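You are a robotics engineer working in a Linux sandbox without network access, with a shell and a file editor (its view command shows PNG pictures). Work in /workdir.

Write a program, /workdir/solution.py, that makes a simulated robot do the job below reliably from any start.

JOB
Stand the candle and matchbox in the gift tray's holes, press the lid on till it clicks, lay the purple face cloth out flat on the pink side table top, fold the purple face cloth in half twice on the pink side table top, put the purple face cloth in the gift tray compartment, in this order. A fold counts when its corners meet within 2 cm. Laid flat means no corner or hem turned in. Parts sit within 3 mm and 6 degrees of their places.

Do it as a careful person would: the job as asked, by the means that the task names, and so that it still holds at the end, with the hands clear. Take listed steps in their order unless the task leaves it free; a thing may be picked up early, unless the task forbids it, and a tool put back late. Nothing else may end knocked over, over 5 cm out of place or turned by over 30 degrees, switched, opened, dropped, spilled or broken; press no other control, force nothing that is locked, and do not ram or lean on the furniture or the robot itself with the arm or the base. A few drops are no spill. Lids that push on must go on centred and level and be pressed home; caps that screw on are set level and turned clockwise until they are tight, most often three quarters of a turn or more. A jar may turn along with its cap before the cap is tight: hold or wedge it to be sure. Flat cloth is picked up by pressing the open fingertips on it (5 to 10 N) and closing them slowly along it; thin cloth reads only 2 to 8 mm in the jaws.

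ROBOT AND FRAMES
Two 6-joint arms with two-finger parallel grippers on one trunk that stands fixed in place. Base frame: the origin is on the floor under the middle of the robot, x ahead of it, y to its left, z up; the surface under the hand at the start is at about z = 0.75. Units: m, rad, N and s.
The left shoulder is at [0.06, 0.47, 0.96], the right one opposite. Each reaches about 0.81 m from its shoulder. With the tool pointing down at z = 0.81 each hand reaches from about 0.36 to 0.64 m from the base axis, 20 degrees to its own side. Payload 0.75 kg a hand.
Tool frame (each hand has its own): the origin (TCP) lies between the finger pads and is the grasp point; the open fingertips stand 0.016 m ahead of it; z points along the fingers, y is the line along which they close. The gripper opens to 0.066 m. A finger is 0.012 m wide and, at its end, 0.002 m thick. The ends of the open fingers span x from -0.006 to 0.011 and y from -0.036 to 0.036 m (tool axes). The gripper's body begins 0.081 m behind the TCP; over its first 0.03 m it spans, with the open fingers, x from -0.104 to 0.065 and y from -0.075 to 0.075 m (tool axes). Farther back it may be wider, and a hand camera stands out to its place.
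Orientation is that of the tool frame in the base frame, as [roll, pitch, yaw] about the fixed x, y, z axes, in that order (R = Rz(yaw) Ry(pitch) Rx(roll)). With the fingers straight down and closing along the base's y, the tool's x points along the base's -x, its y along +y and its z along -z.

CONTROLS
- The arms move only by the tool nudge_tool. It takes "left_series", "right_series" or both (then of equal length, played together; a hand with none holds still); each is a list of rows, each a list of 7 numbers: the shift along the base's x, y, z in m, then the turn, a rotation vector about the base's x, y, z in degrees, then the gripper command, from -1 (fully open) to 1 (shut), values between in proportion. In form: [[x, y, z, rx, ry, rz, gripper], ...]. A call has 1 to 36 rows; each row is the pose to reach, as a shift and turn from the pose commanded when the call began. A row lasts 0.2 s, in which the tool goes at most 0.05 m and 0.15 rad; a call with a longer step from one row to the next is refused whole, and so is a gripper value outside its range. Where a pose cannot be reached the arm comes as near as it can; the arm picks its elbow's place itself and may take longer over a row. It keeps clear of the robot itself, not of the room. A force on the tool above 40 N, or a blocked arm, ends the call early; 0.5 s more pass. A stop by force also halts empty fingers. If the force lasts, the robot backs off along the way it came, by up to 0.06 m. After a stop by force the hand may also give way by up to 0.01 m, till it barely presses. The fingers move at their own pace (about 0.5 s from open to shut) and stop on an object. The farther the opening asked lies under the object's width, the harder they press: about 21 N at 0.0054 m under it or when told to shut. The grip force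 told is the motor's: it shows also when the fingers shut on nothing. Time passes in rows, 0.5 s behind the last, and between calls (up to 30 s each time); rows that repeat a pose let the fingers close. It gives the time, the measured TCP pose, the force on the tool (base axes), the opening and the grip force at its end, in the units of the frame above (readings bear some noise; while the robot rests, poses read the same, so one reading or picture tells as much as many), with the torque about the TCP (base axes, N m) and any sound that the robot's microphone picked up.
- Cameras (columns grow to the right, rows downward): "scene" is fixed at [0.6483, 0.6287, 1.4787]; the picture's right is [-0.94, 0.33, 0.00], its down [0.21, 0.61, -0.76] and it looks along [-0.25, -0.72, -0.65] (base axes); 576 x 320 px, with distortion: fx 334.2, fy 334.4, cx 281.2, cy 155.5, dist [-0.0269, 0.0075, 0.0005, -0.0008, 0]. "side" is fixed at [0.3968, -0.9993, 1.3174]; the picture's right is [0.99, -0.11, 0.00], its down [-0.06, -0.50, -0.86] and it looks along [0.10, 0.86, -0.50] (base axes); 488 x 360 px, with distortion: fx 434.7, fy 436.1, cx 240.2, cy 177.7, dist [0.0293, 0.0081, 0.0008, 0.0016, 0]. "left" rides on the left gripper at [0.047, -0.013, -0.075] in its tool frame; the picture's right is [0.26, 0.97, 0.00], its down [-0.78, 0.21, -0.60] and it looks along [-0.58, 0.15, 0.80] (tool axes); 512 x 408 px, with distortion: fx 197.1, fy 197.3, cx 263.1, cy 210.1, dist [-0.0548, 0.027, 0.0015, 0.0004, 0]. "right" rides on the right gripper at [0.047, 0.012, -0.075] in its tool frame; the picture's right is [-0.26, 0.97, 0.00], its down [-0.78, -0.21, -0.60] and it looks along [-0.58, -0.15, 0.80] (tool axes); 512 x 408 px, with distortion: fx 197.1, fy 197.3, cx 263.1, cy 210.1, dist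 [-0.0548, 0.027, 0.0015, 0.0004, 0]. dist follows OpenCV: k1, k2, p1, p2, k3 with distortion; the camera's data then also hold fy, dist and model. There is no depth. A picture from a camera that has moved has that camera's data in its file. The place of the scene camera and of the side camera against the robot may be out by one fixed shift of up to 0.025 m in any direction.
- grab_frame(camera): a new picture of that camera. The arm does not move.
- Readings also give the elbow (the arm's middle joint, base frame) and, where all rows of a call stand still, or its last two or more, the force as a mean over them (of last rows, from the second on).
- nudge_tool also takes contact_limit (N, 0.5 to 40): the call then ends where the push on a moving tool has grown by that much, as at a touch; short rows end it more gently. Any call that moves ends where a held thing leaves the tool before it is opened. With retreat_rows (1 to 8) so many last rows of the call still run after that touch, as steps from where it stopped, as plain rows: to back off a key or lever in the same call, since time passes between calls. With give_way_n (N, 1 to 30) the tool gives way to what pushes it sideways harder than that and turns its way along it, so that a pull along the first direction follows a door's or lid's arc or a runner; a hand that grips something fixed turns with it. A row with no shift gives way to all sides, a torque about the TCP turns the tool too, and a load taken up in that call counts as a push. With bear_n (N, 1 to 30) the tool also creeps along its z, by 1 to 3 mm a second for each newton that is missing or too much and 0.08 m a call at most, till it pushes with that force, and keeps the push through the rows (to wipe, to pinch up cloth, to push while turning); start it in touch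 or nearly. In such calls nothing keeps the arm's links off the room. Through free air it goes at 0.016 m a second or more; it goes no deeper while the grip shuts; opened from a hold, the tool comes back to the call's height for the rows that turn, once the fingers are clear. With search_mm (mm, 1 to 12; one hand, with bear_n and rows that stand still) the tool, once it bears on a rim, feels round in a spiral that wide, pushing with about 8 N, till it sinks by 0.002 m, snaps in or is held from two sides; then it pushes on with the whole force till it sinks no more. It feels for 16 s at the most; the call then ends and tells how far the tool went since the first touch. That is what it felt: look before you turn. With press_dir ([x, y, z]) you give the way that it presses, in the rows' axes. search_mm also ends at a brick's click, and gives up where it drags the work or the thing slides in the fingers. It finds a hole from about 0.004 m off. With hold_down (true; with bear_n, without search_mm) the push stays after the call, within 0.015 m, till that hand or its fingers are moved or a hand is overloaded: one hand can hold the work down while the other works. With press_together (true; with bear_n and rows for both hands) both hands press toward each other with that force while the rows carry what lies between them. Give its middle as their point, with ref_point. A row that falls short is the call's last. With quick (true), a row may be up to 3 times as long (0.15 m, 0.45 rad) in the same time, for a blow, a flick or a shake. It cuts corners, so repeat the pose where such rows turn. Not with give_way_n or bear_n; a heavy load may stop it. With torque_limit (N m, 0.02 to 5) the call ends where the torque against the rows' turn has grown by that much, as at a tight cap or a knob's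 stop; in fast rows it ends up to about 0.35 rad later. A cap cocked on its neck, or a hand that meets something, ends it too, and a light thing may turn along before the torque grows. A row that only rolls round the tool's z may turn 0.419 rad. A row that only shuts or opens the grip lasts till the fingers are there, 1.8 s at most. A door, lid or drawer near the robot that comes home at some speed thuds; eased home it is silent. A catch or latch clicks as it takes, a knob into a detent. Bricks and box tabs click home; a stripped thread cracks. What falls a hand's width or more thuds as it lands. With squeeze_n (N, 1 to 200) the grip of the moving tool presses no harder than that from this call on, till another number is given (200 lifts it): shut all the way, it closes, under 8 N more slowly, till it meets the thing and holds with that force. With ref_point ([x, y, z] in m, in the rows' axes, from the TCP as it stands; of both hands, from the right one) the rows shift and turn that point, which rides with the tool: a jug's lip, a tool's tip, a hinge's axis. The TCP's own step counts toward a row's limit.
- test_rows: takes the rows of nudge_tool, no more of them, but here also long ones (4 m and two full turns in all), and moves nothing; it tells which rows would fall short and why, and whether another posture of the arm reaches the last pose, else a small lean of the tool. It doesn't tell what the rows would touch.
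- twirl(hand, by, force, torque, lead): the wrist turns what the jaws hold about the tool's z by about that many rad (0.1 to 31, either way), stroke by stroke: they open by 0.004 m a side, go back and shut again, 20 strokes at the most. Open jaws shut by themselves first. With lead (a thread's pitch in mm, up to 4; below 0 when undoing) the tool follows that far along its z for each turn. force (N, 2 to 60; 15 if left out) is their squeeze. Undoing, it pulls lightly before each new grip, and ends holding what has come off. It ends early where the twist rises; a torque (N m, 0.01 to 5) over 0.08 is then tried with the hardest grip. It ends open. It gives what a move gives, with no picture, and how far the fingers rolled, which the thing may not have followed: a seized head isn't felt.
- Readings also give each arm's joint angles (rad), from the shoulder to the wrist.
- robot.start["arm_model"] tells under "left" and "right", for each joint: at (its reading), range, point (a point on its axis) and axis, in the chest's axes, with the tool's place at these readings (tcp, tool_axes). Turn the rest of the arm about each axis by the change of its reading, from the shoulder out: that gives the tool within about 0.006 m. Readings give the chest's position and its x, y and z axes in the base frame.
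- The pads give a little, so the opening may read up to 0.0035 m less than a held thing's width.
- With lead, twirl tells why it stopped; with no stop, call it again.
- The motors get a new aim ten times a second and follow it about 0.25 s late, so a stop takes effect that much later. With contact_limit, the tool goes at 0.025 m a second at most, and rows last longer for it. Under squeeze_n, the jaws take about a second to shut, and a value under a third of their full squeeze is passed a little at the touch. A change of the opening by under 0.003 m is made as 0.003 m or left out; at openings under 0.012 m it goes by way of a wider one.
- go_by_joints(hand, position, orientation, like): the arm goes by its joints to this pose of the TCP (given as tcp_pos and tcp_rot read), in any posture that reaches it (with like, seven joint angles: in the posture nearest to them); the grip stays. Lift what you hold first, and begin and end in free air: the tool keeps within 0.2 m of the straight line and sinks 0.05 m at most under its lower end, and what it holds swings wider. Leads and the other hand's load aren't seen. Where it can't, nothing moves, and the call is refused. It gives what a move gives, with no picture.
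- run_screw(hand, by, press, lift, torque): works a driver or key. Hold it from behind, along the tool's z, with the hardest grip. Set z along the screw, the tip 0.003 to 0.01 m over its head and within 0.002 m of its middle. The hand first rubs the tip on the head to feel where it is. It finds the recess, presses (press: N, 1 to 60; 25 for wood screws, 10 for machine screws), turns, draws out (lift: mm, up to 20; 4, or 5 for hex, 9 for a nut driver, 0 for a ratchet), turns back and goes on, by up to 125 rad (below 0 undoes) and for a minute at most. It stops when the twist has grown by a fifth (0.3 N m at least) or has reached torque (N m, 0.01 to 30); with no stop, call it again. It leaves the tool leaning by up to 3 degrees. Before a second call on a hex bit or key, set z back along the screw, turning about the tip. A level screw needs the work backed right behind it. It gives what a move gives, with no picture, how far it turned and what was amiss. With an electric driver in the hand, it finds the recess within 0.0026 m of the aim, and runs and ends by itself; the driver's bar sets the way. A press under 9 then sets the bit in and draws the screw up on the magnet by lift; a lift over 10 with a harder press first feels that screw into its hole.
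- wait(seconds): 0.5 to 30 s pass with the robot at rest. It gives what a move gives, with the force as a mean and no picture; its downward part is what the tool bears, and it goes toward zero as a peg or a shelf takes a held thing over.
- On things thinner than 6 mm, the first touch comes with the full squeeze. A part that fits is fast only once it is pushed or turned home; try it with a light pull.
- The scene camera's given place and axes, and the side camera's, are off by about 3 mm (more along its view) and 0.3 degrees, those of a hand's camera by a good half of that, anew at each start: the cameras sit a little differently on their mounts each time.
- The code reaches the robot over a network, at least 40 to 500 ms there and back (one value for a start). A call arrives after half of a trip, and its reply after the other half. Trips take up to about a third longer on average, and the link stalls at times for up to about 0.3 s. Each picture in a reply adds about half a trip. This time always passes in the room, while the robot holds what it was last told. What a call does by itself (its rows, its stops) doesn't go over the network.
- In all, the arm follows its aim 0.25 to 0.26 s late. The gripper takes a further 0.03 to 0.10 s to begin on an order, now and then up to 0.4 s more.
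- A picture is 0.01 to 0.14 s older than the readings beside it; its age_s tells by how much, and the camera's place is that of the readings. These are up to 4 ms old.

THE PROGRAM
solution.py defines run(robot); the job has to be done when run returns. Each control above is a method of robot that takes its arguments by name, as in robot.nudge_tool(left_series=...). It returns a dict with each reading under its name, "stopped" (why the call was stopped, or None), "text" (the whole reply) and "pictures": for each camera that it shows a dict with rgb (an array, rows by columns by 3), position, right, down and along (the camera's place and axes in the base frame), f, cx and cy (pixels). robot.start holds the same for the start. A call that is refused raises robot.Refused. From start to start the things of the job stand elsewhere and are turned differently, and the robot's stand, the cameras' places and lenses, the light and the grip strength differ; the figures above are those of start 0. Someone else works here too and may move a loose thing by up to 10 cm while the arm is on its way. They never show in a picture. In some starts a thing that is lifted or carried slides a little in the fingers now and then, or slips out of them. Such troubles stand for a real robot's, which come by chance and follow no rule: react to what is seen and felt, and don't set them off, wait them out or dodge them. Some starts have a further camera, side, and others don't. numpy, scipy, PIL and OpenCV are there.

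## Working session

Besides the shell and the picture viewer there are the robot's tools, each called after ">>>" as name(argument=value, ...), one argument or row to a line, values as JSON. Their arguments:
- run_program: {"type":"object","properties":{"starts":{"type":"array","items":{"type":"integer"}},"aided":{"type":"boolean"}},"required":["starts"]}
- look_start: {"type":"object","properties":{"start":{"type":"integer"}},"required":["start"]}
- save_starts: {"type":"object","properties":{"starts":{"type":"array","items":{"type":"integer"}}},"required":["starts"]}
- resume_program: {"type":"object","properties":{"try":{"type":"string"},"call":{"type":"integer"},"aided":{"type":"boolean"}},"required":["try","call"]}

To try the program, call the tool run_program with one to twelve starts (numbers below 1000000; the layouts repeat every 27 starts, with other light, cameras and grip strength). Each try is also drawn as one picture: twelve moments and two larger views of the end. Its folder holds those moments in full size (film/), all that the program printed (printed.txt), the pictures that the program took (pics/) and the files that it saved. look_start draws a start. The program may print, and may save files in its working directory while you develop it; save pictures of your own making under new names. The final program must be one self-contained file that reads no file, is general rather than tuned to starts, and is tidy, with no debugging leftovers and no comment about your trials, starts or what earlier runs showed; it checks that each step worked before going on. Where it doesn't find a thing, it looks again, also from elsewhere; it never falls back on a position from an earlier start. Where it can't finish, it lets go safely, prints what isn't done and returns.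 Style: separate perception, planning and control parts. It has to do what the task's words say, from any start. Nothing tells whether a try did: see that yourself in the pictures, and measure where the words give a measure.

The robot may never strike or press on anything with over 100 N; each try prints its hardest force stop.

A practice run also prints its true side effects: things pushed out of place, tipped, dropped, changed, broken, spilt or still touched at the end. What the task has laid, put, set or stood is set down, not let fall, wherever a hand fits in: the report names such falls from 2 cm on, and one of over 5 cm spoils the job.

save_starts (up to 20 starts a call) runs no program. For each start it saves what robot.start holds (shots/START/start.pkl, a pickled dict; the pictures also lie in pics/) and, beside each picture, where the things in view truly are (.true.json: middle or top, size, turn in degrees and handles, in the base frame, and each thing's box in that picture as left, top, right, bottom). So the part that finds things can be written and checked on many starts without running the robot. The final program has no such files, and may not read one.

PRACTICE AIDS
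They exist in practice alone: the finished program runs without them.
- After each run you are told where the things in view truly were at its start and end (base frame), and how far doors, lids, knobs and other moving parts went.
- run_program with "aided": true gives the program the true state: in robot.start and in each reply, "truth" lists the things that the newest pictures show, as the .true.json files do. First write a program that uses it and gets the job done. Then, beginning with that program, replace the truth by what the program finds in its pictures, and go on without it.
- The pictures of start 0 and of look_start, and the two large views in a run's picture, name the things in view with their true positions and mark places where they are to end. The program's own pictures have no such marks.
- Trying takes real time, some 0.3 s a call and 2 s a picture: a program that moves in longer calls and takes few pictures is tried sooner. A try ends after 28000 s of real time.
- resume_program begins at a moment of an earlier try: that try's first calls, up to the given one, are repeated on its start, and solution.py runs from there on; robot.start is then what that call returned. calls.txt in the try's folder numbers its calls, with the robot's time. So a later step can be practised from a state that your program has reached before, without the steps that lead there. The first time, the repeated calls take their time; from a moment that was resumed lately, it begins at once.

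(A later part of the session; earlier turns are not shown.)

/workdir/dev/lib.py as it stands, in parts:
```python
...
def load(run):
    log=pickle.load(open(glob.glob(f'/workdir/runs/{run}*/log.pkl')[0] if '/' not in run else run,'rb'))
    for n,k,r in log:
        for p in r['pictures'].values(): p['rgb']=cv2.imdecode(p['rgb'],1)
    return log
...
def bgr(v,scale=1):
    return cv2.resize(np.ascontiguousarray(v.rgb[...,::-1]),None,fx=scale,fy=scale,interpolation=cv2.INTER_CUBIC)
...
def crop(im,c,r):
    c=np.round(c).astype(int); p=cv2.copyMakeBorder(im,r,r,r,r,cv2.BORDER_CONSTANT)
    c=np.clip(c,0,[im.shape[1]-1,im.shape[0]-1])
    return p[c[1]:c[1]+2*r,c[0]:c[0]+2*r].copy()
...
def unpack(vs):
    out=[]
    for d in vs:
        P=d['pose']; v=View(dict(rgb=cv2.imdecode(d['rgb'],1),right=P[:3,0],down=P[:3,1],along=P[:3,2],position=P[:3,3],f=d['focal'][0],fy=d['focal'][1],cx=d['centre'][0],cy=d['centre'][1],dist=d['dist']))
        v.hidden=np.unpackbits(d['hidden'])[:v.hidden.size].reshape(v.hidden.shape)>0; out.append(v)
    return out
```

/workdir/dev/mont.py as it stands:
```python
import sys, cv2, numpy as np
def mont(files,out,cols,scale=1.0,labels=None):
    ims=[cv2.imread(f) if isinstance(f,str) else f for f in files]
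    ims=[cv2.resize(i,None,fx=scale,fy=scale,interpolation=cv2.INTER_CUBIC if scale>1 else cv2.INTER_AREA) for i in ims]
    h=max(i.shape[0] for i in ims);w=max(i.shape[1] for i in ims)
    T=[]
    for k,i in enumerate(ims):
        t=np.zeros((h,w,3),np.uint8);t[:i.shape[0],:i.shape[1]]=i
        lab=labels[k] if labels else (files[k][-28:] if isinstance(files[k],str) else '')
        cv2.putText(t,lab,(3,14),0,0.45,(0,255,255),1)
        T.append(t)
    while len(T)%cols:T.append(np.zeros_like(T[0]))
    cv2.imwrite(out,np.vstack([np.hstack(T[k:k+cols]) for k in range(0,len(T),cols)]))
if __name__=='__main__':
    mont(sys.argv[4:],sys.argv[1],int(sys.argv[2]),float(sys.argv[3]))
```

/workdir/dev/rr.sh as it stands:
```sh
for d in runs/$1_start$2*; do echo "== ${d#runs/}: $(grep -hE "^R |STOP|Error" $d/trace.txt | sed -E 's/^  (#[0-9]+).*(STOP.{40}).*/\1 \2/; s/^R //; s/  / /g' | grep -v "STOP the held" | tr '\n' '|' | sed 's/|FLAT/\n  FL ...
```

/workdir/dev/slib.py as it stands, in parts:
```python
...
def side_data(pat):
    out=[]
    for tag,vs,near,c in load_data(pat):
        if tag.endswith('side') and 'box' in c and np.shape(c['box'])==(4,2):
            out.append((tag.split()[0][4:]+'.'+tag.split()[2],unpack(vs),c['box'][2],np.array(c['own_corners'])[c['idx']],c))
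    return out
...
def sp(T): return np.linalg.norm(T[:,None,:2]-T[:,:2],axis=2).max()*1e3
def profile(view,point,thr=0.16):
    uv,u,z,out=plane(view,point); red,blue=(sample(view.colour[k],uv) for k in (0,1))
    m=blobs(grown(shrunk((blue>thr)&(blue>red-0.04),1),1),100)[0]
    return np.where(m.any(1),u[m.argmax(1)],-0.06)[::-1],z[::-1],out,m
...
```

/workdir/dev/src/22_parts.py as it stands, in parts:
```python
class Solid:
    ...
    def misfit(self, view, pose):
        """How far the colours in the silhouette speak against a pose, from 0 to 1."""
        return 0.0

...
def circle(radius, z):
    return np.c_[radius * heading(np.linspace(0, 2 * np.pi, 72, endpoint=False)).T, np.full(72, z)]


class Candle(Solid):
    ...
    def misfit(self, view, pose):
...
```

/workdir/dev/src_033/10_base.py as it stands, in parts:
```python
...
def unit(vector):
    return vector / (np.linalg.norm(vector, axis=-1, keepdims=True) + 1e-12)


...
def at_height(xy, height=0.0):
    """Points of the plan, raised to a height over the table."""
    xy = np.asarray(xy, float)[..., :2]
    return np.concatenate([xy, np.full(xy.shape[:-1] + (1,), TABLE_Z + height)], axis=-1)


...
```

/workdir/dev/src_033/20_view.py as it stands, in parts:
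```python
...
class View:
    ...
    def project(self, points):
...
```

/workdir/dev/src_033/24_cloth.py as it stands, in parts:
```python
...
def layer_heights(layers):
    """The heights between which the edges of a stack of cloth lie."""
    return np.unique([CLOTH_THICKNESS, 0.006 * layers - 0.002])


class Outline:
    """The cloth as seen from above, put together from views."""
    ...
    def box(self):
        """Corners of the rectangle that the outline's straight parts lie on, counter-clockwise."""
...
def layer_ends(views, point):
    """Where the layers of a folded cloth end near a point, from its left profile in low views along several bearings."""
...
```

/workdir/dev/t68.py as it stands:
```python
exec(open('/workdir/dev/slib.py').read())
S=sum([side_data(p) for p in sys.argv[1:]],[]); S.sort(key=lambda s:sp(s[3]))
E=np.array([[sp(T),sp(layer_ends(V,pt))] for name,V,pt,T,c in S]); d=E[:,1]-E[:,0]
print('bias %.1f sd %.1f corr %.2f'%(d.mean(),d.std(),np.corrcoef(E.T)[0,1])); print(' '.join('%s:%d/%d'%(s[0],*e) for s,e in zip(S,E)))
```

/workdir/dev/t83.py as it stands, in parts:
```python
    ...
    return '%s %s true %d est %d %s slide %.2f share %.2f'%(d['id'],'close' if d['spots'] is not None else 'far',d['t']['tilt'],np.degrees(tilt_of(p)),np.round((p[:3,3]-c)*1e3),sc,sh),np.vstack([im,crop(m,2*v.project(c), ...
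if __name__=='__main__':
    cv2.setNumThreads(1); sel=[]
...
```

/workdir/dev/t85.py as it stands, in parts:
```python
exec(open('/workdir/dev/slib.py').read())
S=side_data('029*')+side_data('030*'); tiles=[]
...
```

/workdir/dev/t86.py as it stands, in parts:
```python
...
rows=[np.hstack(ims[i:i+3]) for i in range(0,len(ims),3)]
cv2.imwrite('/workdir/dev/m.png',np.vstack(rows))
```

```bash
cd /workdir; python3 dev/t68.py '029*' '030*'; sh dev/rr.sh 030 | cut -c1-420; ls runs | sed 's/_start.*//' | uniq -c | tr '\n' ' '; cat dev/lib.py
```

```text
bias -3.4 sd 3.7 corr 0.71
73.1:5/2 88.0:5/6 74.0:7/6 80.0:8/7 71.1:9/5 85.0:9/9 67.0:9/8 82.0:10/3 71.2:10/10 86.0:11/10 77.2:11/6 87.0:11/7 79.0:11/9 68.2:11/10 71.0:12/10 70.0:12/11 76.0:12/11 69.1:12/7 68.1:12/10 67.1:13/11 68.0:14/10 83.0:14/12 82.0:14/13 72.0:14/9 76.2:15/11 78.0:15/12 83.0:15/14 73.2:15/11 74.1:16/7 75.1:16/16 82.0:16/14 70.2:16/12 77.0:16/15 78.1:16/14 73.0:18/15 67.2:18/15 76.1:19/13 69.2:19/16 70.1:20/19 90.0:20/9 69.0:21/15 72.2:23/16 72.1:23/22 78.2:28/13 81.0:29/11
== 030_start79: candle 38 [0,0,31] 0|matchbox 67 [0,-1,23] 0|lid 97 [0,0,53] 0|click 106
  FLAT 172 1.0 [23,59,305,326]|first [1,9] [-1,4]|second [-2,11,-9,1,1,2] 12|est 10.0 true 11|w [14.3]|pack [-1,13,-3,1,2,2] 13|at [4,4] 245|
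== 030_start80: SLIP candle [2.2,-2.9,30] est-true [-1.4,-1.7,1.6]|candle 47 [0,0,31] 0|matchbox 76 [1,0,23] 0|nopick lid 83|SLIP lid [1.6,0.6,-120.7] est-true [0.6,-0.4,-1.5]|nothome lid 107|lid 124 [1,0,53] 0|click 130
  FLAT 230 1.0 [26,38,293,323]|first [3,11] [2,-5]|second [2,3,-3,-5,1,-2] 9|est 7.4 true 9|w [14.7]|pack [1,4,4,-7,0,-2] 11|at [-4,1] 303|
== 030_start81: candle 38 [1,-1,31] 0|matchbox 67 [-1,0,23] 0|lid 95 [-1,0,53] 0|click 104
  FLAT 193 1.0 [22,63,308,328]|first [2,6] [1,3]|second [-4,29,-4,17,3,2] 29|est 11.4 true 30|w [11.3]|pack [-2,30,-2,17,3,2] 30|w [11.5]|pack [-4,30,-3,16,3,2] 30|w [11.2]|pack [-5,30,-3,16,3,2] 30|w [11.2]|pack [-3,21,1,6,2,-10] 31|at [4,0] 325|
== 030_start82: SLIP candle [2.4,-3.2,33.4] est-true [-2.8,-1.5,2.1]|candle 41 [0,0,31] 0|matchbox 69 [-1,0,23] 0|SLIP lid [2.5,-2.2,-104.5] est-true [0.1,0.3,0.5]|lid 108 [-1,0,53] 0|click 115
  FLAT 158 1.0 [36,63,308,332]|first [-7,8] [8,-3]|second [1,13,4,-3,6,0] 16|est 14.5 true 16|#263 STOP stopped in row 13 (left hand): the held
  FLAT 292 1.0 [18,49,291,326]|first [4,8] [1,2]|second [-4,14,-9,4,3,2] 15|est 13.9 true 14
  FLAT 411 0.99 [30,34,294,321]|first [-6,23] [-10,-2]|second [-1,1,3,0,-7,-2] 10|est 3.2 true 10|w [9.5]|pack [-1,1,5,-2,-6,-3] 11|w [12.6]|pack [-3,1,7,-8,-8,-2] 16|at [-3,5] 503|
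== 030_start83: candle 35 [0,0,31] 0|matchbox 63 [0,0,23] 0|nopick lid 71|lid 100 [0,0,53] 0|click 110
  FLAT 153 0.98 [64,19,283,324]|first [-7,14] [2,-1]|second NO [47,-247,54,-261,2,-1] 267
  FLAT 219 1.0 [20,69,307,327]|first [1,14] [4,-1]|second [0,8,-8,-6,6,-3] 16|est 14.0 true 16
  FLAT 372 1.0 [16,54,290,331]|first [-6,2] [1,0]|second [1,7,1,-7,1,1] 14|est 12.5 true 14|w [12.8]|pack [2,6,2,-8,0,1] 14|at [2,5] 446|
== 030_start84: nopick candle 17|candle 57 [-1,0,31] 0|SLIP matchbox [-1.5,-1.9,-284.2] est-true [0.5,1.2,0.3]|nothome matchbox 80|SLIP matchbox [-2.1,-0.5,-329.9] est-true [1.1,0.4,-1.3]|nothome matchbox 96|SLIP matchbox [-0.8,-0.9,-343.1] est-true [-1.2,-2.9,-6.1]|nothome matchbox 133|nothome matchbox 149|nothome matchbox 163|nothome matchbox 177|nothome matchbox 191|nothome matchbox 203|#228 STOP stopped in row 15
== 030_start85: candle 43 [2,1,31] 0|matchbox 71 [2,0,23] 0|nopick lid 80|lid 109 [1,-1,53] 0|click 119
  FLAT 183 1.0 [21,39,284,331]|first [4,17] [-4,0]|second [2,2,-9,2,-1,-1] 11|est 9.6 true 9|w [11]|pack [2,3,-7,-1,-2,1] 10|w [11.4]|pack [1,5,-6,-1,-2,3] 9|w [11]|pack [1,5,-5,-2,-2,3] 9|w [11.4]|pack [0,0,-2,-11,-3,-3] 11|at [-6,1] 314|
== 030_start86: candle 39 [0,0,31] 0|matchbox 68 [0,0,23] 0|lid 104 [0,1,53] 0|click 112
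  FLAT 154 1.0 [-6,62,291,318]|first [2,19] [-4,1]|second [2,0,-9,-1,-1,0] 11|est 10.0 true 11|w [11.2]|pack [2,3,-10,0,-2,4] 12|w [11.8]|pack [2,-5,-8,-10,-3,-3] 13|at [-1,8] 246|
== 030_start87: nopick candle 22|SLIP candle [3.1,4.6,-46] est-true [3.4,0.1,-0.2]|candle 57 [1,0,31] 0|matchbox 89 [1,0,23] 0|lid 120 [1,0,53] 0|click 128
  FLAT 220 1.0 [-5,72,293,328]|first [0,16] [-8,6]|second [-6,7,-10,5,-8,8] 11|est 7.3 true 11|w [9.6]|pack [-7,8,-9,5,-9,9] 13|w [10.9]|pack [-6,10,-7,4,-9,10] 13|w [10.6]|pack [-7,9,-7,3,-9,10] 13|w [10.6]|pack [-7,4,-4,-5,-10,3] 10|at [-4,8] 353|
== 030_start88: SLIP candle [2.3,-2.8,29.5] est-true [-1.4,-1.6,2]|candle 37 [1,0,31] 0|matchbox 61 [0,0,23] 0|lid 96 [-1,0,53] 0|click 104
  FLAT 170 1.0 [24,46,305,316]|first [7,13] [-5,1]|second [0,2,-6,4,-2,1] 7|est 6.9 true 5|w [11.5]|pack [-1,5,-5,1,-4,4] 6|w [11.3]|pack [-1,5,-4,-1,-5,4] 7|w [11.3]|pack [-1,5,-4,-2,-5,4] 8|w [12]|pack [-3,-1,1,-11,-5,-4] 11|at [-5,8] 299|
== 030_start89: nopick candle 17|#30 STOP stopped in row 5 (right hand): the held|candle NOT 36 [-35,-135,26] 0|#49 STOP stopped in row 11 (right hand): the hel|candle NOT 55 [-17,-69,36] 37|
== 030_start90: candle 42 [0,-1,31] 0|matchbox 73 [-1,0,23] 0|lid 104 [0,0,53] 0|click 105
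  FLAT 188 1.0 [20,62,301,334]|first [-11,7] [-2,-2]|second [-13,9,0,-6,0,-3] 20|est 9.2 true 21|w [11.7]|pack [-11,9,0,-6,1,-3] 19|w [12.2]|pack [-12,7,4,-9,2,-3] 23|at [-1,-1] 278|
      1 003       3 004       3 005       3 006       6 007       2 008       2 009       3 010       4 011       1 012       1 013       1 014       6 015       1 016      12 017       1 018       1 019       1 020       6 021       3 022       4 023       4 024       4 025      10 026       8 027       4 028      12 029      12 030       3 031      12 032       6 033       3 034 import sys,glob,json,pickle,time
for _f in sorted(glob.glob('/workdir/dev/src/*.py')): exec(compile(open(_f).read(),_f,'exec'))
np.set_printoptions(precision=2,suppress=True,linewidth=200)
sys.path.insert(0,'/workdir/dev')
from mont import mont
def load(run):
    log=pickle.load(open(glob.glob(f'/workdir/runs/{run}*/log.pkl')[0] if '/' not in run else run,'rb'))
    for n,k,r in log:
        for p in r['pictures'].values(): p['rgb']=cv2.imdecode(p['rgb'],1)
    return log
class Replay:
    """Feeds a run's logged replies to a program."""
    class Refused(Exception): pass
    class End(Exception): pass
    def __init__(s,log,hook=None):
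        s.log=log; s.n=0; s.start=log[0][2]; s.truth={}; s._t(s.start)
    def _t(s,r):
        for t in r.get('truth',[]) or []: s.truth[t['name']]=t
    def __getattr__(s,name):
        def call(**kw):
            s.n+=1
            if s.n>=len(s.log) or s.log[s.n][0]!=name: raise Replay.End(f'{s.n} {name}')
            s._t(s.log[s.n][2]); return s.log[s.n][2]
        return call
def bgr(v,scale=1):
    return cv2.resize(np.ascontiguousarray(v.rgb[...,::-1]),None,fx=scale,fy=scale,interpolation=cv2.INTER_CUBIC)
def draw(im,uv,col,scale=1,closed=True,dots=False):
    P=np.round(((np.asarray(uv)+0.5)*scale-0.5)*16).astype(np.int32)
    if dots:
        for p in P: cv2.circle(im,tuple(map(int,p)),16,col,-1,cv2.LINE_AA,4)
    else: cv2.polylines(im,[P],closed,col,1,cv2.LINE_AA,4)
def crop(im,c,r):
    c=np.round(c).astype(int); p=cv2.copyMakeBorder(im,r,r,r,r,cv2.BORDER_CONSTANT)
    c=np.clip(c,0,[im.shape[1]-1,im.shape[0]-1])
    return p[c[1]:c[1]+2*r,c[0]:c[0]+2*r].copy()
def plan_image(views,near,reach=0.25,cell=0.001,height=0.004):
    """Rectified picture, x up and y to the left; returns it and a function from plan to pixels."""
    span=np.arange(reach,-reach,-cell); X,Y=np.meshgrid(near[0]+span,near[1]+span,indexing='ij')
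    grid=at_height(np.stack([X,Y],-1),height); im=np.zeros(X.shape+(3,),np.uint8)
    for v in views:
        uv=v.project(grid).astype(np.float32); seen=sample(v.hidden,uv,outside=1)==0
        im[seen]=cv2.remap(np.ascontiguousarray(v.rgb[...,::-1]),uv[...,0],uv[...,1],cv2.INTER_CUBIC)[seen]
    return im,lambda p:((np.array(near[:2])+reach-np.asarray(p)[...,:2])/cell)[...,::-1]
def show_outline(views,o,near,true=None,reach=0.22,cell=0.00125):
    im,f=plan_image(views,near,reach,cell)
    if o.area:
        for c in o.corners:
            col=(0,255,0) if c.doubt<3.5 else (0,255,255) if c.doubt<5.5 else (0,0,255)
            draw(im,f(np.array([c.point+unit(c.runs[0])*0.02,c.point,c.point+unit(c.runs[1])*0.02])),col,closed=False)
            cv2.putText(im,'%.1f'%c.doubt,tuple(np.int32(f(c.point-c.inward*0.018))+[-10,4]),0,0.4,col,1)
    if true is not None:
        for k,p in enumerate(true): cv2.circle(im,tuple(np.int32(np.round(f(p)))),3,(255,255,255),1); cv2.putText(im,str(k),tuple(np.int32(f(p))+[4,-4]),0,0.35,(255,255,255),1)
    return im
def load_data(pattern):
    out=[]
    for f in sorted(glob.glob(f'/workdir/runs/{pattern}/data.pkl')):
        for i,(tag,vs,near,c) in enumerate(pickle.load(open(f,'rb'))):
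            out.append((f.split('/')[-2].replace('_start','s')+f' {i} {tag}',vs,near,c))
    return out
def unpack(vs):
    out=[]
    for d in vs:
        P=d['pose']; v=View(dict(rgb=cv2.imdecode(d['rgb'],1),right=P[:3,0],down=P[:3,1],along=P[:3,2],position=P[:3,3],f=d['focal'][0],fy=d['focal'][1],cx=d['centre'][0],cy=d['centre'][1],dist=d['dist']))
        v.hidden=np.unpackbits(d['hidden'])[:v.hidden.size].reshape(v.hidden.shape)>0; out.append(v)
    return out
```

```bash
cd /workdir; cat > dev/t87.py <<'E'
exec(open('/workdir/dev/slib.py').read()); import multiprocessing as mp
def job(f):
    D=pickle.load(open(f,'rb')); out=[]; name=f.split('/')[-2].replace('_start','s')
    for i,(tag,vs,near,c) in enumerate(D):
        if not tag.endswith('side') or i<3 or [d[0] for d in D[i-3:i]]!=['survey2','survey4','survey4']: continue
        r=dict(id='%s.%d'%(name,i),T=np.array(c['own_corners'])[c['idx']],table=c['table'],box=c['box'])
        for key,d,l in (('strip',D[i-3],2),('stack',D[i-2],4),('slid',D[i-1],4)):
            o=Outline(unpack(d[1]),d[2],layer_heights(l)); b=o.box(); b=np.roll(b,-np.argmin(b.sum(1)),0)
            r[key]=dict(points=o.points,box=b,misfit=o.misfit(b),area=o.area,T=np.array(d[3]['own_corners'])[c['idx']])
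        r['views']=vs; r['top']=D[i-1][1]; r['top0']=D[i-2][1]; out.append(r)
    return out
if __name__=='__main__':
    cv2.setNumThreads(1); F=sum([sorted(glob.glob('/workdir/runs/%s*/data.pkl'%p)) for p in sys.argv[2:]],[])
    R=sum(mp.Pool(2).map(job,F),[]); pickle.dump(R,open('/workdir/dev/'+sys.argv[1],'wb')); print(len(R))
E
time python3 dev/t87.py folds.pkl 029 030; cat > dev/t88.py <<'E'
exec(open('/workdir/dev/slib.py').read())
R=pickle.load(open('/workdir/dev/folds.pkl','rb')); R.sort(key=lambda r:sp(r['T']))
for r in R:
    V=unpack(r['views']); e=layer_ends(V,r['box'][2]); T=r['T']; b=r['slid']['box']; s=np.linalg.norm(b-np.roll(b,-1,0),axis=1)*1e3
    over=(r['stack']['box'][2]-r['strip']['box'][2])*1e3; mv=(r['stack']['T'][2]-r['strip']['T'][2])[:2]*1e3
    print('%-10s %2.0f est %2.0f n%d sides %s mis %4.1f over %s moved %s  %s'%(r['id'],sp(T),sp(e),len(e),np.round(s).astype(int),r['slid']['misfit']*1e3,np.round(over).astype(int),np.round(mv).astype(int),np.round((T[[3,0,1],:2]-T[2,:2]).ravel()*1e3).astype(int)))
E
python3 dev/t88.py
```

```text
13
030s88.7    5 est  7 n2 sides [139 133 133 135] mis  6.6 over [-2  3] moved [0 0]  [-3  0  0  1 -5  2]
030s80.9    9 est  7 n5 sides [140 142 132 132] mis  6.4 over [-5  9] moved [-2  1]  [ 1 -2  2  3 -2 -5]
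030s85.7    9 est 10 n4 sides [138 132 129 136] mis  4.4 over [-6  9] moved [-4  4]  [-1 -1  1  2 -8  1]
030s82.24  10 est  3 n5 sides [146 132 135 137] mis 10.9 over [-6 14] moved [-4 10]  [-6 -2  0  0  4  0]
030s86.6   11 est 10 n3 sides [139 132 133 135] mis  5.2 over [2 1] moved [-1  1]  [-1  0  3  0 -8 -2]
030s87.8   11 est  7 n2 sides [140 138 125 136] mis  5.2 over [-5 -1] moved [ 2 -2]  [-8  8 -7  7 -9  4]
030s79.7   11 est 10 n3 sides [144 144 129 133] mis  6.3 over [-2 19] moved [5 9]  [ 1  2 -3 11 -8  1]
030s83.22  14 est 12 n4 sides [139 142 134 133] mis  4.7 over [-6 19] moved [-4 13]  [ 1  1  2  6  1 -8]
030s82.16  14 est 14 n4 sides [140 143 131 134] mis  4.8 over [-5 24] moved [-4 11]  [ 3  1 -2 14 -9  5]
030s83.11  16 est 14 n4 sides [139 143 130 135] mis  4.9 over [-1 12] moved [2 3]  [ 6 -2  0  8 -7 -6]
030s82.6   16 est 15 n5 sides [143 148 136 133] mis  8.3 over [-2 29] moved [-5 11]  [ 6 -1  1 12  4 -4]
030s90.8   21 est  9 n2 sides [142 145 133 133] mis 11.9 over [-7 22] moved [-3  9]  [  1  -2 -12  10   1  -6]
030s81.8   30 est 11 n3 sides [140 153 130 140] mis  8.6 over [-7 41] moved [-1 15]  [ 3  2 -6 29 -5 16]
real	0m3.929s
user	0m6.765s
sys	0m0.580s
```

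```bash
cd /workdir; python3 - <<'E'
import pickle,glob
for p in ('025','026','027','028','029'):
    for f in sorted(glob.glob('runs/%s*/data.pkl'%p))[:2]:
        print(f,[d[0] for d in pickle.load(open(f,'rb'))][:22])
E
ls dev/e*.py; cat dev/e19.py 2>/dev/null | head -30
```

```text
runs/025_start10/data.pkl ['survey1', 'survey1', 'survey1', 'survey1', 'survey1', 'survey2', 'survey1', 'survey1', 'survey1', 'survey2', 'close first right', 'close first left', 'survey4', 'close second right', 'close second left', 'survey4', 'survey4', 'close pack right']
runs/025_start18/data.pkl ['survey1', 'survey1', 'survey1', 'survey1', 'survey1', 'survey1', 'survey2', 'close first right', 'close first left', 'survey4', 'close second right', 'close second left', 'survey4', 'survey4', 'close pack right']
runs/026_start54/data.pkl ['survey1', 'survey1', 'survey1', 'survey2', 'close first right', 'close first left', 'survey4', 'close second right', 'close second left', 'survey4', 'survey4', 'close pack right', 'survey1', 'survey1', 'survey1', 'survey1', 'survey1', 'survey1', 'survey2', 'close first right', 'close first left', 'survey4']
runs/026_start55/data.pkl ['survey1', 'survey1', 'survey1', 'survey2', 'close first right', 'close first left', 'survey4', 'close second right', 'close second left', 'survey4', 'survey4', 'survey1', 'survey1', 'survey1', 'survey1', 'survey1', 'survey1', 'survey1', 'survey1', 'survey1', 'survey2', 'close first right']
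runs/027_start54/data.pkl ['survey1', 'survey1', 'survey1', 'survey1', '0 hover first right', '0 hover first left', '0 aim first right', '0 aim first left', 'survey2', '0 hover second left', '0 aim second left', 'survey4', 'survey4', '0 hover pack right', 'survey4', 'survey1', 'survey1', 'survey1', 'survey1', 'survey1', '1 hover first right', '1 hover first left']
runs/027_start55/data.pkl ['survey1', 'survey1', 'survey1', '0 hover first right', '0 hover first left', '0 aim first right', '0 aim first left', 'survey2', '0 hover second left', '0 aim second left', 'survey4', 'survey4', '0 hover pack right', 'survey4', 'survey1', 'survey1', 'survey1', 'survey1', 'survey1', 'survey1', 'survey1', 'survey1']
runs/028_start54/data.pkl ['survey1', 'survey1', 'survey1', '0 hover first right', '0 hover first left', '0 aim first right', '0 aim first left', 'survey2', '0 hover second left', '0 aim second left', 'survey4', '0 side', 'survey4', '0 hover pack right', 'survey4']
runs/028_start58/data.pkl ['survey1', 'survey1', 'survey1', '0 hover first right', '0 hover first left', '0 aim first right', '0 aim first left', 'survey2', '0 hover second left', '0 aim second left', 'survey4', '0 side', 'survey4', '0 hover pack right', 'survey4']
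runs/029_start67/data.pkl ['survey1', 'survey1', 'survey1', '0 hover first right', '0 hover first left', '0 aim first right', '0 aim first left', 'survey2', '0 hover second left', '0 aim second left', 'survey4', 'survey4', '0 side', 'survey4', '0 hover pack right', 'survey4', 'survey1', 'survey1', 'survey1', 'survey1', 'survey1', '1 hover first right']
runs/029_start68/data.pkl ['survey1', 'survey1', 'survey1', 'survey1', 'survey1', 'survey1', 'survey1', 'survey1', '0 hover first right', '0 hover first left', '0 aim first right', '0 aim first left', 'survey2', '0 hover second left', '0 aim second left', 'survey4', 'survey4', '0 side', 'survey4', '0 hover pack right', 'survey4', 'survey1']
dev/e1.py
dev/e10.py
dev/e11.py
dev/e12.py
dev/e13.py
dev/e14.py
dev/e15.py
dev/e16.py
dev/e17.py
dev/e18.py
dev/e19.py
dev/e2.py
dev/e20.py
dev/e21.py
dev/e3.py
dev/e4.py
dev/e5.py
dev/e6.py
dev/e7.py
dev/e8.py
dev/e9.py
dev/ev.py
dev/explib.py
def run(robot):
    hands = Hands(robot, World(robot.start)); get_bearings(hands); w = hands.world; rng = np.random.default_rng(START); out = []
    hands.travel({'left': hands.rest('left')}); hands.gap['right'] = 0.02
    for trial in range(16):
        place, yaw = (SLOT, -np.pi / 2) if trial % 8 < 4 else (ROUND_HOLE, 0.3)
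        goal = hand_pose(w.in_tray(place + rng.uniform(-0.01, 0.01, 2), 0.07), yaw)
        hands.travel({'right': shifted(goal, UP * 0.012)}, 0.08, 0.02); kind = trial % 4; res = []; fix = np.zeros(6)
        radial = np.r_[heading(w.linkage['right'].azimuth(goal[:3, 3])), 0]
        for k in range(4):
            if kind == 0: hands.follow({'right': [goal]}, 0.02)
            else:
                scale, pace = [(1, 0.004), (1, 0.008), (0.6, 0.002)][kind - 1]
                aim = twisted(goal, fix); start = twisted(aim, scale * np.r_[0.015 * np.cross(UP, radial) + 0.02 * UP, 0.04 * radial])
                hands.follow({'right': [start, aim]}, pace)
            miss = twist_between(w.tool('right'), goal); fix += miss; res.append(miss)
        before = w.tool('right'); hands.follow({'right': [shifted(twisted(goal, fix - miss) if kind else goal, -0.012 * UP)]}, 0.003)
        res.append(twist_between(before, w.tool('right')) + np.r_[0.012 * UP, 0, 0, 0]); out.append((kind, res)); _pk.dump(out, open('rec.pkl', 'wb'))
```

```bash
cd /workdir; python3 - <<'E'
p='dev/t87.py'; s=open(p).read()
s=s.replace("D=pickle.load(open(f,'rb'));","D=[d for d in pickle.load(open(f,'rb')) if 'survey' in d[0] or 'side' in d[0]];")
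open(p,'w').write(s)
E
python3 dev/t87.py folds.pkl 029 030; python3 dev/t88.py
```

```text
45
029s73.19   5 est  3 n5 sides [139 137 137 138] mis  7.6 over [2 9] moved [-3  7]  [-3  0  2  2  1 -1]
030s88.7    5 est  7 n2 sides [139 133 133 135] mis  6.6 over [-2  3] moved [0 0]  [-3  0  0  1 -5  2]
029s74.6    8 est  7 n5 sides [141 143 141 136] mis 10.8 over [ 8 12] moved [0 6]  [ 1  1  4  5  7 -2]
030s80.9    9 est  7 n5 sides [140 142 132 132] mis  6.4 over [-5  9] moved [-2  1]  [ 1 -2  2  3 -2 -5]
029s71.23   9 est  6 n4 sides [141 139 133 136] mis  7.4 over [7 4] moved [ 8 -2]  [-2 -1 -3  5 -3 -4]
030s85.7    9 est 10 n4 sides [138 132 129 136] mis  4.4 over [-6  9] moved [-4  4]  [-1 -1  1  2 -8  1]
029s67.6    9 est  9 n3 sides [140 136 132 132] mis  6.0 over [ 1 -3] moved [ 1 -4]  [-1 -1  2 -4 -2 -9]
030s82.24  10 est  3 n5 sides [146 132 135 137] mis 10.9 over [-6 14] moved [-4 10]  [-6 -2  0  0  4  0]
029s71.43  11 est 11 n5 sides [146 134 130 132] mis  5.5 over [-6  1] moved [0 2]  [ -8  -5  -7  -8  -4 -10]
030s86.6   11 est 10 n3 sides [139 132 133 135] mis  5.2 over [2 1] moved [-1  1]  [-1  0  3  0 -8 -2]
029s77.25  11 est  6 n2 sides [139 133 134 132] mis  5.9 over [-4 -3] moved [-5 -2]  [-3  1  5 -7 -1 -7]
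030s87.8   11 est  7 n2 sides [140 138 125 136] mis  5.2 over [-5 -1] moved [ 2 -2]  [-8  8 -7  7 -9  4]
030s79.7   11 est 10 n3 sides [144 144 129 133] mis  6.3 over [-2 19] moved [5 9]  [ 1  2 -3 11 -8  1]
029s68.31  12 est 10 n4 sides [138 142 130 134] mis  4.6 over [-3 15] moved [-2 10]  [-1  6 -2 10 -6 -1]
029s71.9   12 est 10 n5 sides [143 139 135 135] mis  4.6 over [ 4 -4] moved [ 1 -8]  [11  0 11  2  8 -9]
029s70.7   12 est 11 n4 sides [144 142 132 135] mis  7.4 over [ 2 10] moved [4 1]  [ 3 -1  3  8 -2 -3]
029s76.7   12 est 12 n4 sides [147 144 140 135] mis 13.9 over [21 14] moved [1 1]  [-3 -1  5  8  9 -3]
029s69.18  12 est  8 n5 sides [142 140 136 137] mis  7.7 over [ 3 -1] moved [ 2 -1]  [-5  5  6  3  2 -5]
029s68.21  12 est 10 n6 sides [141 134 132 132] mis  5.7 over [-5  2] moved [-2  2]  [ -4  -5  -3  -4  -3 -12]
029s67.17  13 est 11 n6 sides [142 144 137 133] mis  7.9 over [0 7] moved [-5 -1]  [ 6  0  9  7  7 -6]
029s68.11  14 est 11 n4 sides [139 142 128 136] mis  5.5 over [-7  7] moved [-2  1]  [-4  5 -7  8 -6 -6]
030s83.22  14 est 12 n4 sides [139 142 134 133] mis  4.7 over [-6 19] moved [-4 13]  [ 1  1  2  6  1 -8]
030s82.16  14 est 14 n4 sides [140 143 131 134] mis  4.8 over [-5 24] moved [-4 11]  [ 3  1 -2 14 -9  5]
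029s72.7   15 est  9 n4 sides [140 138 140 135] mis  5.5 over [4 2] moved [-4  4]  [ -6   1   8  -3   4 -10]
029s76.30  15 est 12 n5 sides [140 139 135 132] mis  5.0 over [ 0 16] moved [-1 16]  [  3   0   5  -3   1 -15]
029s78.6   15 est 13 n6 sides [140 139 134 134] mis  6.6 over [-5  7] moved [-3  5]  [ -3  -4  -1  -3   2 -15]
030s83.11  16 est 14 n4 sides [139 143 130 135] mis  4.9 over [-1 12] moved [2 3]  [ 6 -2  0  8 -7 -6]
029s73.29  16 est 12 n3 sides [141 140 139 133] mis  6.8 over [3 7] moved [1 7]  [ -1   1   1  -1   4 -14]
029s74.19  16 est  7 n4 sides [142 142 136 130] mis  7.3 over [-2  8] moved [-1  3]  [  0  -5  -6  -2   1 -16]
029s75.14  16 est 16 n4 sides [141 132 140 133] mis  8.7 over [3 3] moved [-2  5]  [ -4  -3   7  -9   6 -15]
030s82.6   16 est 15 n5 sides [143 148 136 133] mis  8.3 over [-2 29] moved [-5 11]  [ 6 -1  1 12  4 -4]
029s70.32  17 est 13 n3 sides [140 141 137 137] mis  9.6 over [ 7 20] moved [1 8]  [ -3   1   4  12 -10   3]
029s77.7   17 est 15 n3 sides [141 140 141 134] mis  7.8 over [5 6] moved [-2  4]  [  0  -1   3  -1   8 -15]
029s78.16  17 est 14 n4 sides [139 136 134 128] mis  7.4 over [7 3] moved [1 3]  [  0   0   8 -15  -2  -8]
029s73.6   18 est 15 n3 sides [142 136 135 133] mis  5.2 over [-1  5] moved [-3  5]  [ -1  -2   2  -5  -2 -18]
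029s67.31  19 est 15 n6 sides [139 144 139 131] mis  9.2 over [ 2 11] moved [-5  4]  [ -3  -4  -1   0   5 -18]
029s76.18  19 est 14 n4 sides [142 139 142 133] mis 12.2 over [ 3 10] moved [-5  9]  [-6  6 -2  2  7 -8]
029s69.32  20 est 17 n6 sides [143 136 139 131] mis 11.5 over [0 4] moved [-5  5]  [ -6  -2   9 -15   6 -15]
029s70.21  20 est 20 n6 sides [142 139 138 133] mis  9.6 over [ 1 -1] moved [-2  1]  [ -4  -2  -9  -4   3 -20]
030s90.8   21 est  9 n2 sides [142 145 133 133] mis 11.9 over [-7 22] moved [-3  9]  [  1  -2 -12  10   1  -6]
029s69.7   21 est 16 n5 sides [139 135 140 132] mis 10.6 over [ 6 -2] moved [ 0 -1]  [ -6   0   0  -6   8 -16]
029s72.35  23 est 17 n3 sides [140 139 139 133] mis  8.4 over [3 4] moved [1 4]  [ -6   2   1  -3   4 -19]
029s72.18  23 est 23 n5 sides [144 138 138 130] mis 10.6 over [-3  7] moved [-7  9]  [  8  -7  12 -20   8 -17]
029s78.27  28 est 14 n3 sides [136 137 143 139] mis  9.8 over [ 9 26] moved [-6 11]  [ -2  -1   9  10 -18  18]
030s81.8   30 est 11 n3 sides [140 153 130 140] mis  8.6 over [-7 41] moved [-1 15]  [ 3  2 -6 29 -5 16]
```

```bash
cd /workdir; cat > dev/t89.py <<'E'
exec(open('/workdir/dev/slib.py').read()); from itertools import combinations
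R=sum([pickle.load(open(f,'rb')) for f in glob.glob('/workdir/dev/folds*.pkl')],[]); F=[]
for r in R:
    V=unpack(r['views']); e=layer_ends(V,r['box'][2]); b=r['slid']['box']; s=np.linalg.norm(b-np.roll(b,-1,0),axis=1)*1e3; b0=r['stack']['box']; s0=np.linalg.norm(b0-np.roll(b0,-1,0),axis=1)*1e3
    P=r['slid']['points']; gap=np.linalg.norm(P-b[2],axis=1).min()*1e3
    pv=[]
    for v in V:
        U,z,out,m=profile(v,r['box'][2],0.12); top=z[U>-0.05].max(); ok=(z>0.002)&(z<top-0.006)&(U>U.max()-0.035); pv.append(np.ptp(U[ok])*1e3)
    F.append(dict(y=sp(r['T']),est=sp(e),mis=r['slid']['misfit']*1e3,mis0=r['stack']['misfit']*1e3,s1=max(0,s[1]-139),s1b=max(0,s0[1]-139),s2=s[2],s3=s[3],s0=s[0],gap=gap,area=r['slid']['area']*1e4,n=len(e),pv=max(pv),pvm=np.mean(pv),skew=abs(s[1]-s[3]),ang=abs(unit(b[1]-b[2])@unit(b[3]-b[2]))*100))
y=np.array([f['y'] for f in F]); names=[k for k in F[0] if k!='y']; out=[]
for n in (1,2,3,4):
    res=[]
    for c in combinations(names,n):
        X=np.array([[f[k] for k in c]+[1] for f in F]); H=X@np.linalg.pinv(X); e=(y-H@y)/(1-np.diag(H)); res.append((e.std(),e.max(),c,np.linalg.pinv(X)@y))
    for r in sorted(res,key=lambda r:r[0])[:5]: print('%.2f %.1f'%r[:2],r[2],r[3])
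E
python3 dev/t89.py
```

```text
3.84 15.2 ('est',) [0.92 4.27]
4.42 14.0 ('gap',) [1.05 8.71]
4.58 15.6 ('ang',) [-1.04 18.69]
5.05 14.3 ('mis',) [0.88 8.18]
5.12 18.3 ('s2',) [  0.47 -49.23]
3.69 14.1 ('est', 'gap') [0.72 0.55 3.41]
3.75 14.7 ('est', 'mis') [0.84 0.52 1.2 ]
3.78 13.6 ('est', 'area') [  0.86   0.32 -55.27]
3.82 14.6 ('est', 'n') [ 0.97 -0.85  7.18]
3.86 15.2 ('est', 'mis0') [0.9  0.35 1.9 ]
3.62 13.3 ('est', 'gap', 'n') [ 0.77  0.55 -0.87  6.39]
3.66 13.9 ('est', 'mis', 'n') [ 0.89  0.57 -0.97  4.23]
3.67 14.1 ('est', 'mis', 's0') [ 0.83  0.73 -0.57 79.71]
3.68 11.9 ('est', 's3', 'gap') [  0.84   0.68   0.66 -89.95]
3.68 12.5 ('est', 'area', 'n') [  0.91   0.36  -1.01 -57.95]
3.59 12.0 ('est', 'gap', 'area', 'n') [  0.77   0.41   0.28  -1.   -45.06]
3.60 11.4 ('est', 's3', 'gap', 'n') [  0.87   0.63   0.66  -0.7  -80.42]
3.64 10.8 ('est', 's3', 'gap', 'skew') [   0.83    0.76    0.61    0.26 -101.32]
3.65 13.6 ('est', 'mis', 's0', 'n') [ 0.87  0.72 -0.45 -0.75 66.46]
3.67 13.0 ('est', 'gap', 'n', 'skew') [ 0.75  0.51 -0.91  0.2   5.77]
```

```bash
cd /workdir; cat > dev/t90.py <<'E'
exec(open('/workdir/dev/slib.py').read())
R=sum([pickle.load(open(f,'rb')) for f in glob.glob('/workdir/dev/folds*.pkl')],[]); COL=[(0,0,255),(0,255,0),(255,255,0),(0,255,255)]; tiles=[]
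for name in sys.argv[1:]:
    r=[r for r in R if r['id'].endswith('s'+name)][0]; pt=r['box'][2]; ims=[]
    v=unpack(r['top'])[0]; 
    for v,rad,sc in [(v,25,6)]+[(v,75,2) for v in unpack(r['views'])]:
        im=bgr(v,sc); im=cv2.convertScaleAbs(im,alpha=1.5)
        for k,q in enumerate(r['T']): cv2.circle(im,tuple(np.int32((v.project(q)+0.5)*sc)),2,COL[k],-1)
        ims.append(crop(im,sc*v.project(at_height(pt,0.012)),150)[40:260])
    im=np.hstack(ims); cv2.putText(im,'%s %d'%(name,sp(r['T'])),(2,14),0,0.5,(255,255,255),1); tiles.append(im)
cv2.imwrite('/workdir/dev/m.png',np.vstack(tiles))
E
python3 dev/t90.py 81.8 78.27 90.8 74.19 72.35 88.7
```

```text
(no output)
```

View /workdir/dev/m.png

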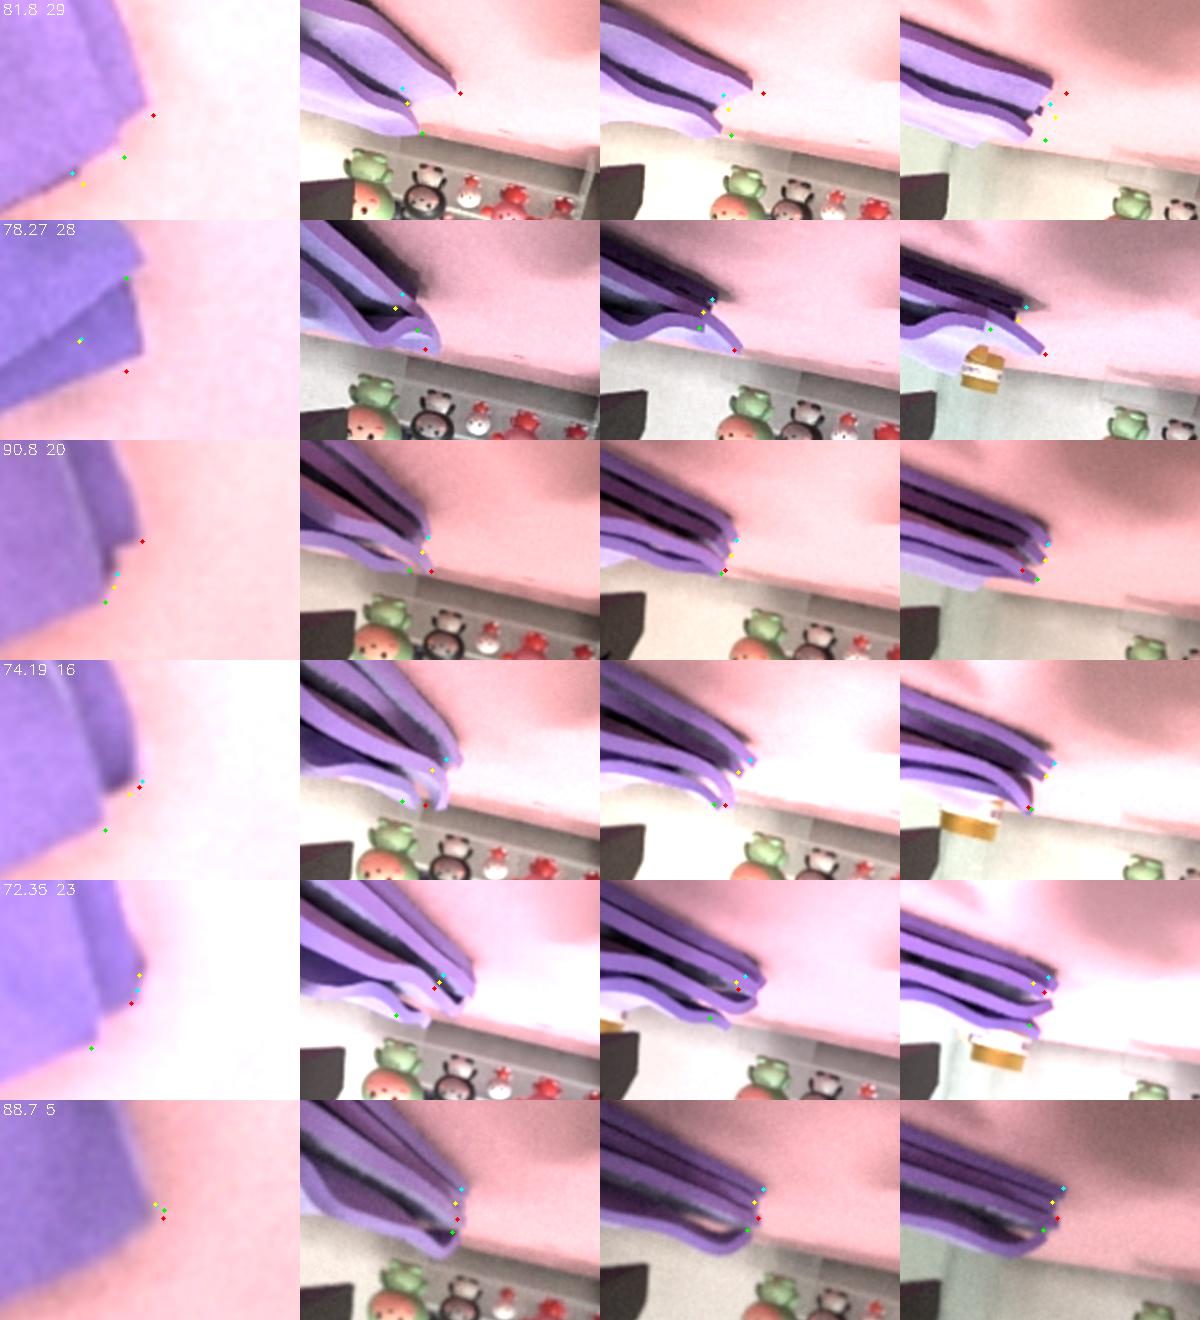

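```bash
cd /workdir; cat > dev/t91.py <<'E'
exec(open('/workdir/dev/slib.py').read())
R=sum([pickle.load(open(f,'rb')) for f in glob.glob('/workdir/dev/folds*.pkl')],[]); R.sort(key=lambda r:sp(r['T']))
def tops(o,lo):
    P,b=o['points'],o['box']; a=unit(b[2]-b[3]); c=unit(b[2]-b[1]); P=P[np.linalg.norm(P-b[2],axis=1)<0.04]
    th=np.radians(np.linspace(lo,90-lo,9)); D=np.outer(np.cos(th),a)+np.outer(np.sin(th),c); return sp(P[np.argmax(P@D.T,0)])
for r in R:
    V=unpack(r['views']); e=layer_ends(V,r['box'][2]); T=r['T']; b=r['slid']['box']; s=np.linalg.norm(b-np.roll(b,-1,0),axis=1)*1e3
    print('%-10s %2.0f est %2.0f top %2.0f %2.0f %2.0f | %2.0f %2.0f  s1 %3.0f mis %4.1f  %s'%(r['id'],sp(T),sp(e),*[tops(r['slid'],lo) for lo in (10,15,22)],*[tops(r['stack'],lo) for lo in (15,22)],s[1],r['slid']['misfit']*1e3,np.round((T[[3,0,1],:2]-T[2,:2]).ravel()*1e3).astype(int)))
E
python3 dev/t91.py
```

```text
029s73.19   5 est  3 top 11 11  7 | 10  9  s1 137 mis  7.6  [-3  0  2  2  1 -1]
030s88.7    5 est  7 top 24 19 12 | 19  8  s1 133 mis  6.6  [-3  0  0  1 -5  2]
029s74.6    8 est  7 top 23 22 20 | 17 12  s1 143 mis 10.8  [ 1  1  4  5  7 -2]
030s80.9    9 est  7 top 18  7  5 |  7  2  s1 142 mis  6.4  [ 1 -2  2  3 -2 -5]
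029s71.23   9 est  6 top 24 12 11 | 12  3  s1 139 mis  7.4  [-2 -1 -3  5 -3 -4]
030s85.7    9 est 10 top  8  8  4 |  9  7  s1 132 mis  4.4  [-1 -1  1  2 -8  1]
029s67.6    9 est  9 top 15 14 11 | 12  5  s1 136 mis  6.0  [-1 -1  2 -4 -2 -9]
030s82.24  10 est  3 top  7  7  6 |  2  1  s1 132 mis 10.9  [-6 -2  0  0  4  0]
029s71.43  11 est 11 top 18 17  6 | 14  6  s1 134 mis  5.5  [ -8  -5  -7  -8  -4 -10]
030s86.6   11 est 10 top 15 10  6 | 10  8  s1 132 mis  5.2  [-1  0  3  0 -8 -2]
029s77.25  11 est  6 top 18 18 15 | 15 15  s1 133 mis  5.9  [-3  1  5 -7 -1 -7]
030s87.8   11 est  7 top 24 12  4 | 14  9  s1 138 mis  5.2  [-8  8 -7  7 -9  4]
030s79.7   11 est 10 top 16  7  6 | 10  9  s1 144 mis  6.3  [ 1  2 -3 11 -8  1]
029s68.31  12 est 10 top  6  4  4 |  7  6  s1 142 mis  4.6  [-1  6 -2 10 -6 -1]
029s71.9   12 est 10 top 11  5  5 |  9  1  s1 139 mis  4.6  [11  0 11  2  8 -9]
029s70.7   12 est 11 top 10 10  3 |  9  9  s1 142 mis  7.4  [ 3 -1  3  8 -2 -3]
029s76.7   12 est 12 top 25 20 16 | 18 17  s1 144 mis 13.9  [-3 -1  5  8  9 -3]
029s69.18  12 est  8 top 13 12 12 |  8  4  s1 140 mis  7.7  [-5  5  6  3  2 -5]
029s68.21  12 est 10 top 15 15 12 | 18  3  s1 134 mis  5.7  [ -4  -5  -3  -4  -3 -12]
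029s67.17  13 est 11 top  8  8  4 |  4  3  s1 144 mis  7.9  [ 6  0  9  7  7 -6]
029s68.11  14 est 11 top 23 11  6 | 10  6  s1 142 mis  5.5  [-4  5 -7  8 -6 -6]
030s83.22  14 est 12 top 18  5  2 |  9  6  s1 142 mis  4.7  [ 1  1  2  6  1 -8]
030s82.16  14 est 14 top 16  8  4 | 18  3  s1 143 mis  4.8  [ 3  1 -2 14 -9  5]
029s72.7   15 est  9 top 19 18  3 |  8  7  s1 138 mis  5.5  [ -6   1   8  -3   4 -10]
029s76.30  15 est 12 top 14 14  4 |  5  5  s1 139 mis  5.0  [  3   0   5  -3   1 -15]
029s78.6   15 est 13 top 26 24 21 | 20  3  s1 139 mis  6.6  [ -3  -4  -1  -3   2 -15]
030s83.11  16 est 14 top 19 18  3 | 13  3  s1 143 mis  4.9  [ 6 -2  0  8 -7 -6]
029s73.29  16 est 12 top 21 20 20 | 19  5  s1 140 mis  6.8  [ -1   1   1  -1   4 -14]
029s74.19  16 est  7 top 25 25 21 | 22 21  s1 142 mis  7.3  [  0  -5  -6  -2   1 -16]
029s75.14  16 est 16 top 29 29 23 | 19 19  s1 132 mis  8.7  [ -4  -3   7  -9   6 -15]
030s82.6   16 est 15 top 26 26 20 | 21 21  s1 148 mis  8.3  [ 6 -1  1 12  4 -4]
029s70.32  17 est 13 top  4  4  3 |  4  3  s1 141 mis  9.6  [ -3   1   4  12 -10   3]
029s77.7   17 est 15 top 27 27 17 | 24 20  s1 140 mis  7.8  [  0  -1   3  -1   8 -15]
029s78.16  17 est 14 top 25 25 15 | 23 18  s1 136 mis  7.4  [  0   0   8 -15  -2  -8]
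029s73.6   18 est 15 top 23 12 11 | 10  6  s1 136 mis  5.2  [ -1  -2   2  -5  -2 -18]
029s67.31  19 est 15 top 26 25 22 | 24 21  s1 144 mis  9.2  [ -3  -4  -1   0   5 -18]
029s76.18  19 est 14 top 35 35 23 | 26 25  s1 139 mis 12.2  [-6  6 -2  2  7 -8]
029s69.32  20 est 17 top 27 27 23 | 22 21  s1 136 mis 11.5  [ -6  -2   9 -15   6 -15]
029s70.21  20 est 20 top 28 28 26 | 24 23  s1 139 mis  9.6  [ -4  -2  -9  -4   3 -20]
030s90.8   21 est  9 top 32 31 24 | 26 26  s1 145 mis 11.9  [  1  -2 -12  10   1  -6]
029s69.7   21 est 16 top 29 29 28 | 28 28  s1 135 mis 10.6  [ -6   0   0  -6   8 -16]
029s72.35  23 est 17 top 25 25 25 | 28  8  s1 139 mis  8.4  [ -6   2   1  -3   4 -19]
029s72.18  23 est 23 top 36 32 26 | 28 27  s1 138 mis 10.6  [  8  -7  12 -20   8 -17]
029s78.27  28 est 14 top 30  8  4 |  2  1  s1 137 mis  9.8  [ -2  -1   9  10 -18  18]
030s81.8   30 est 11 top 19 19 16 | 15 14  s1 153 mis  8.6  [ 3  2 -6 29 -5 16]
```

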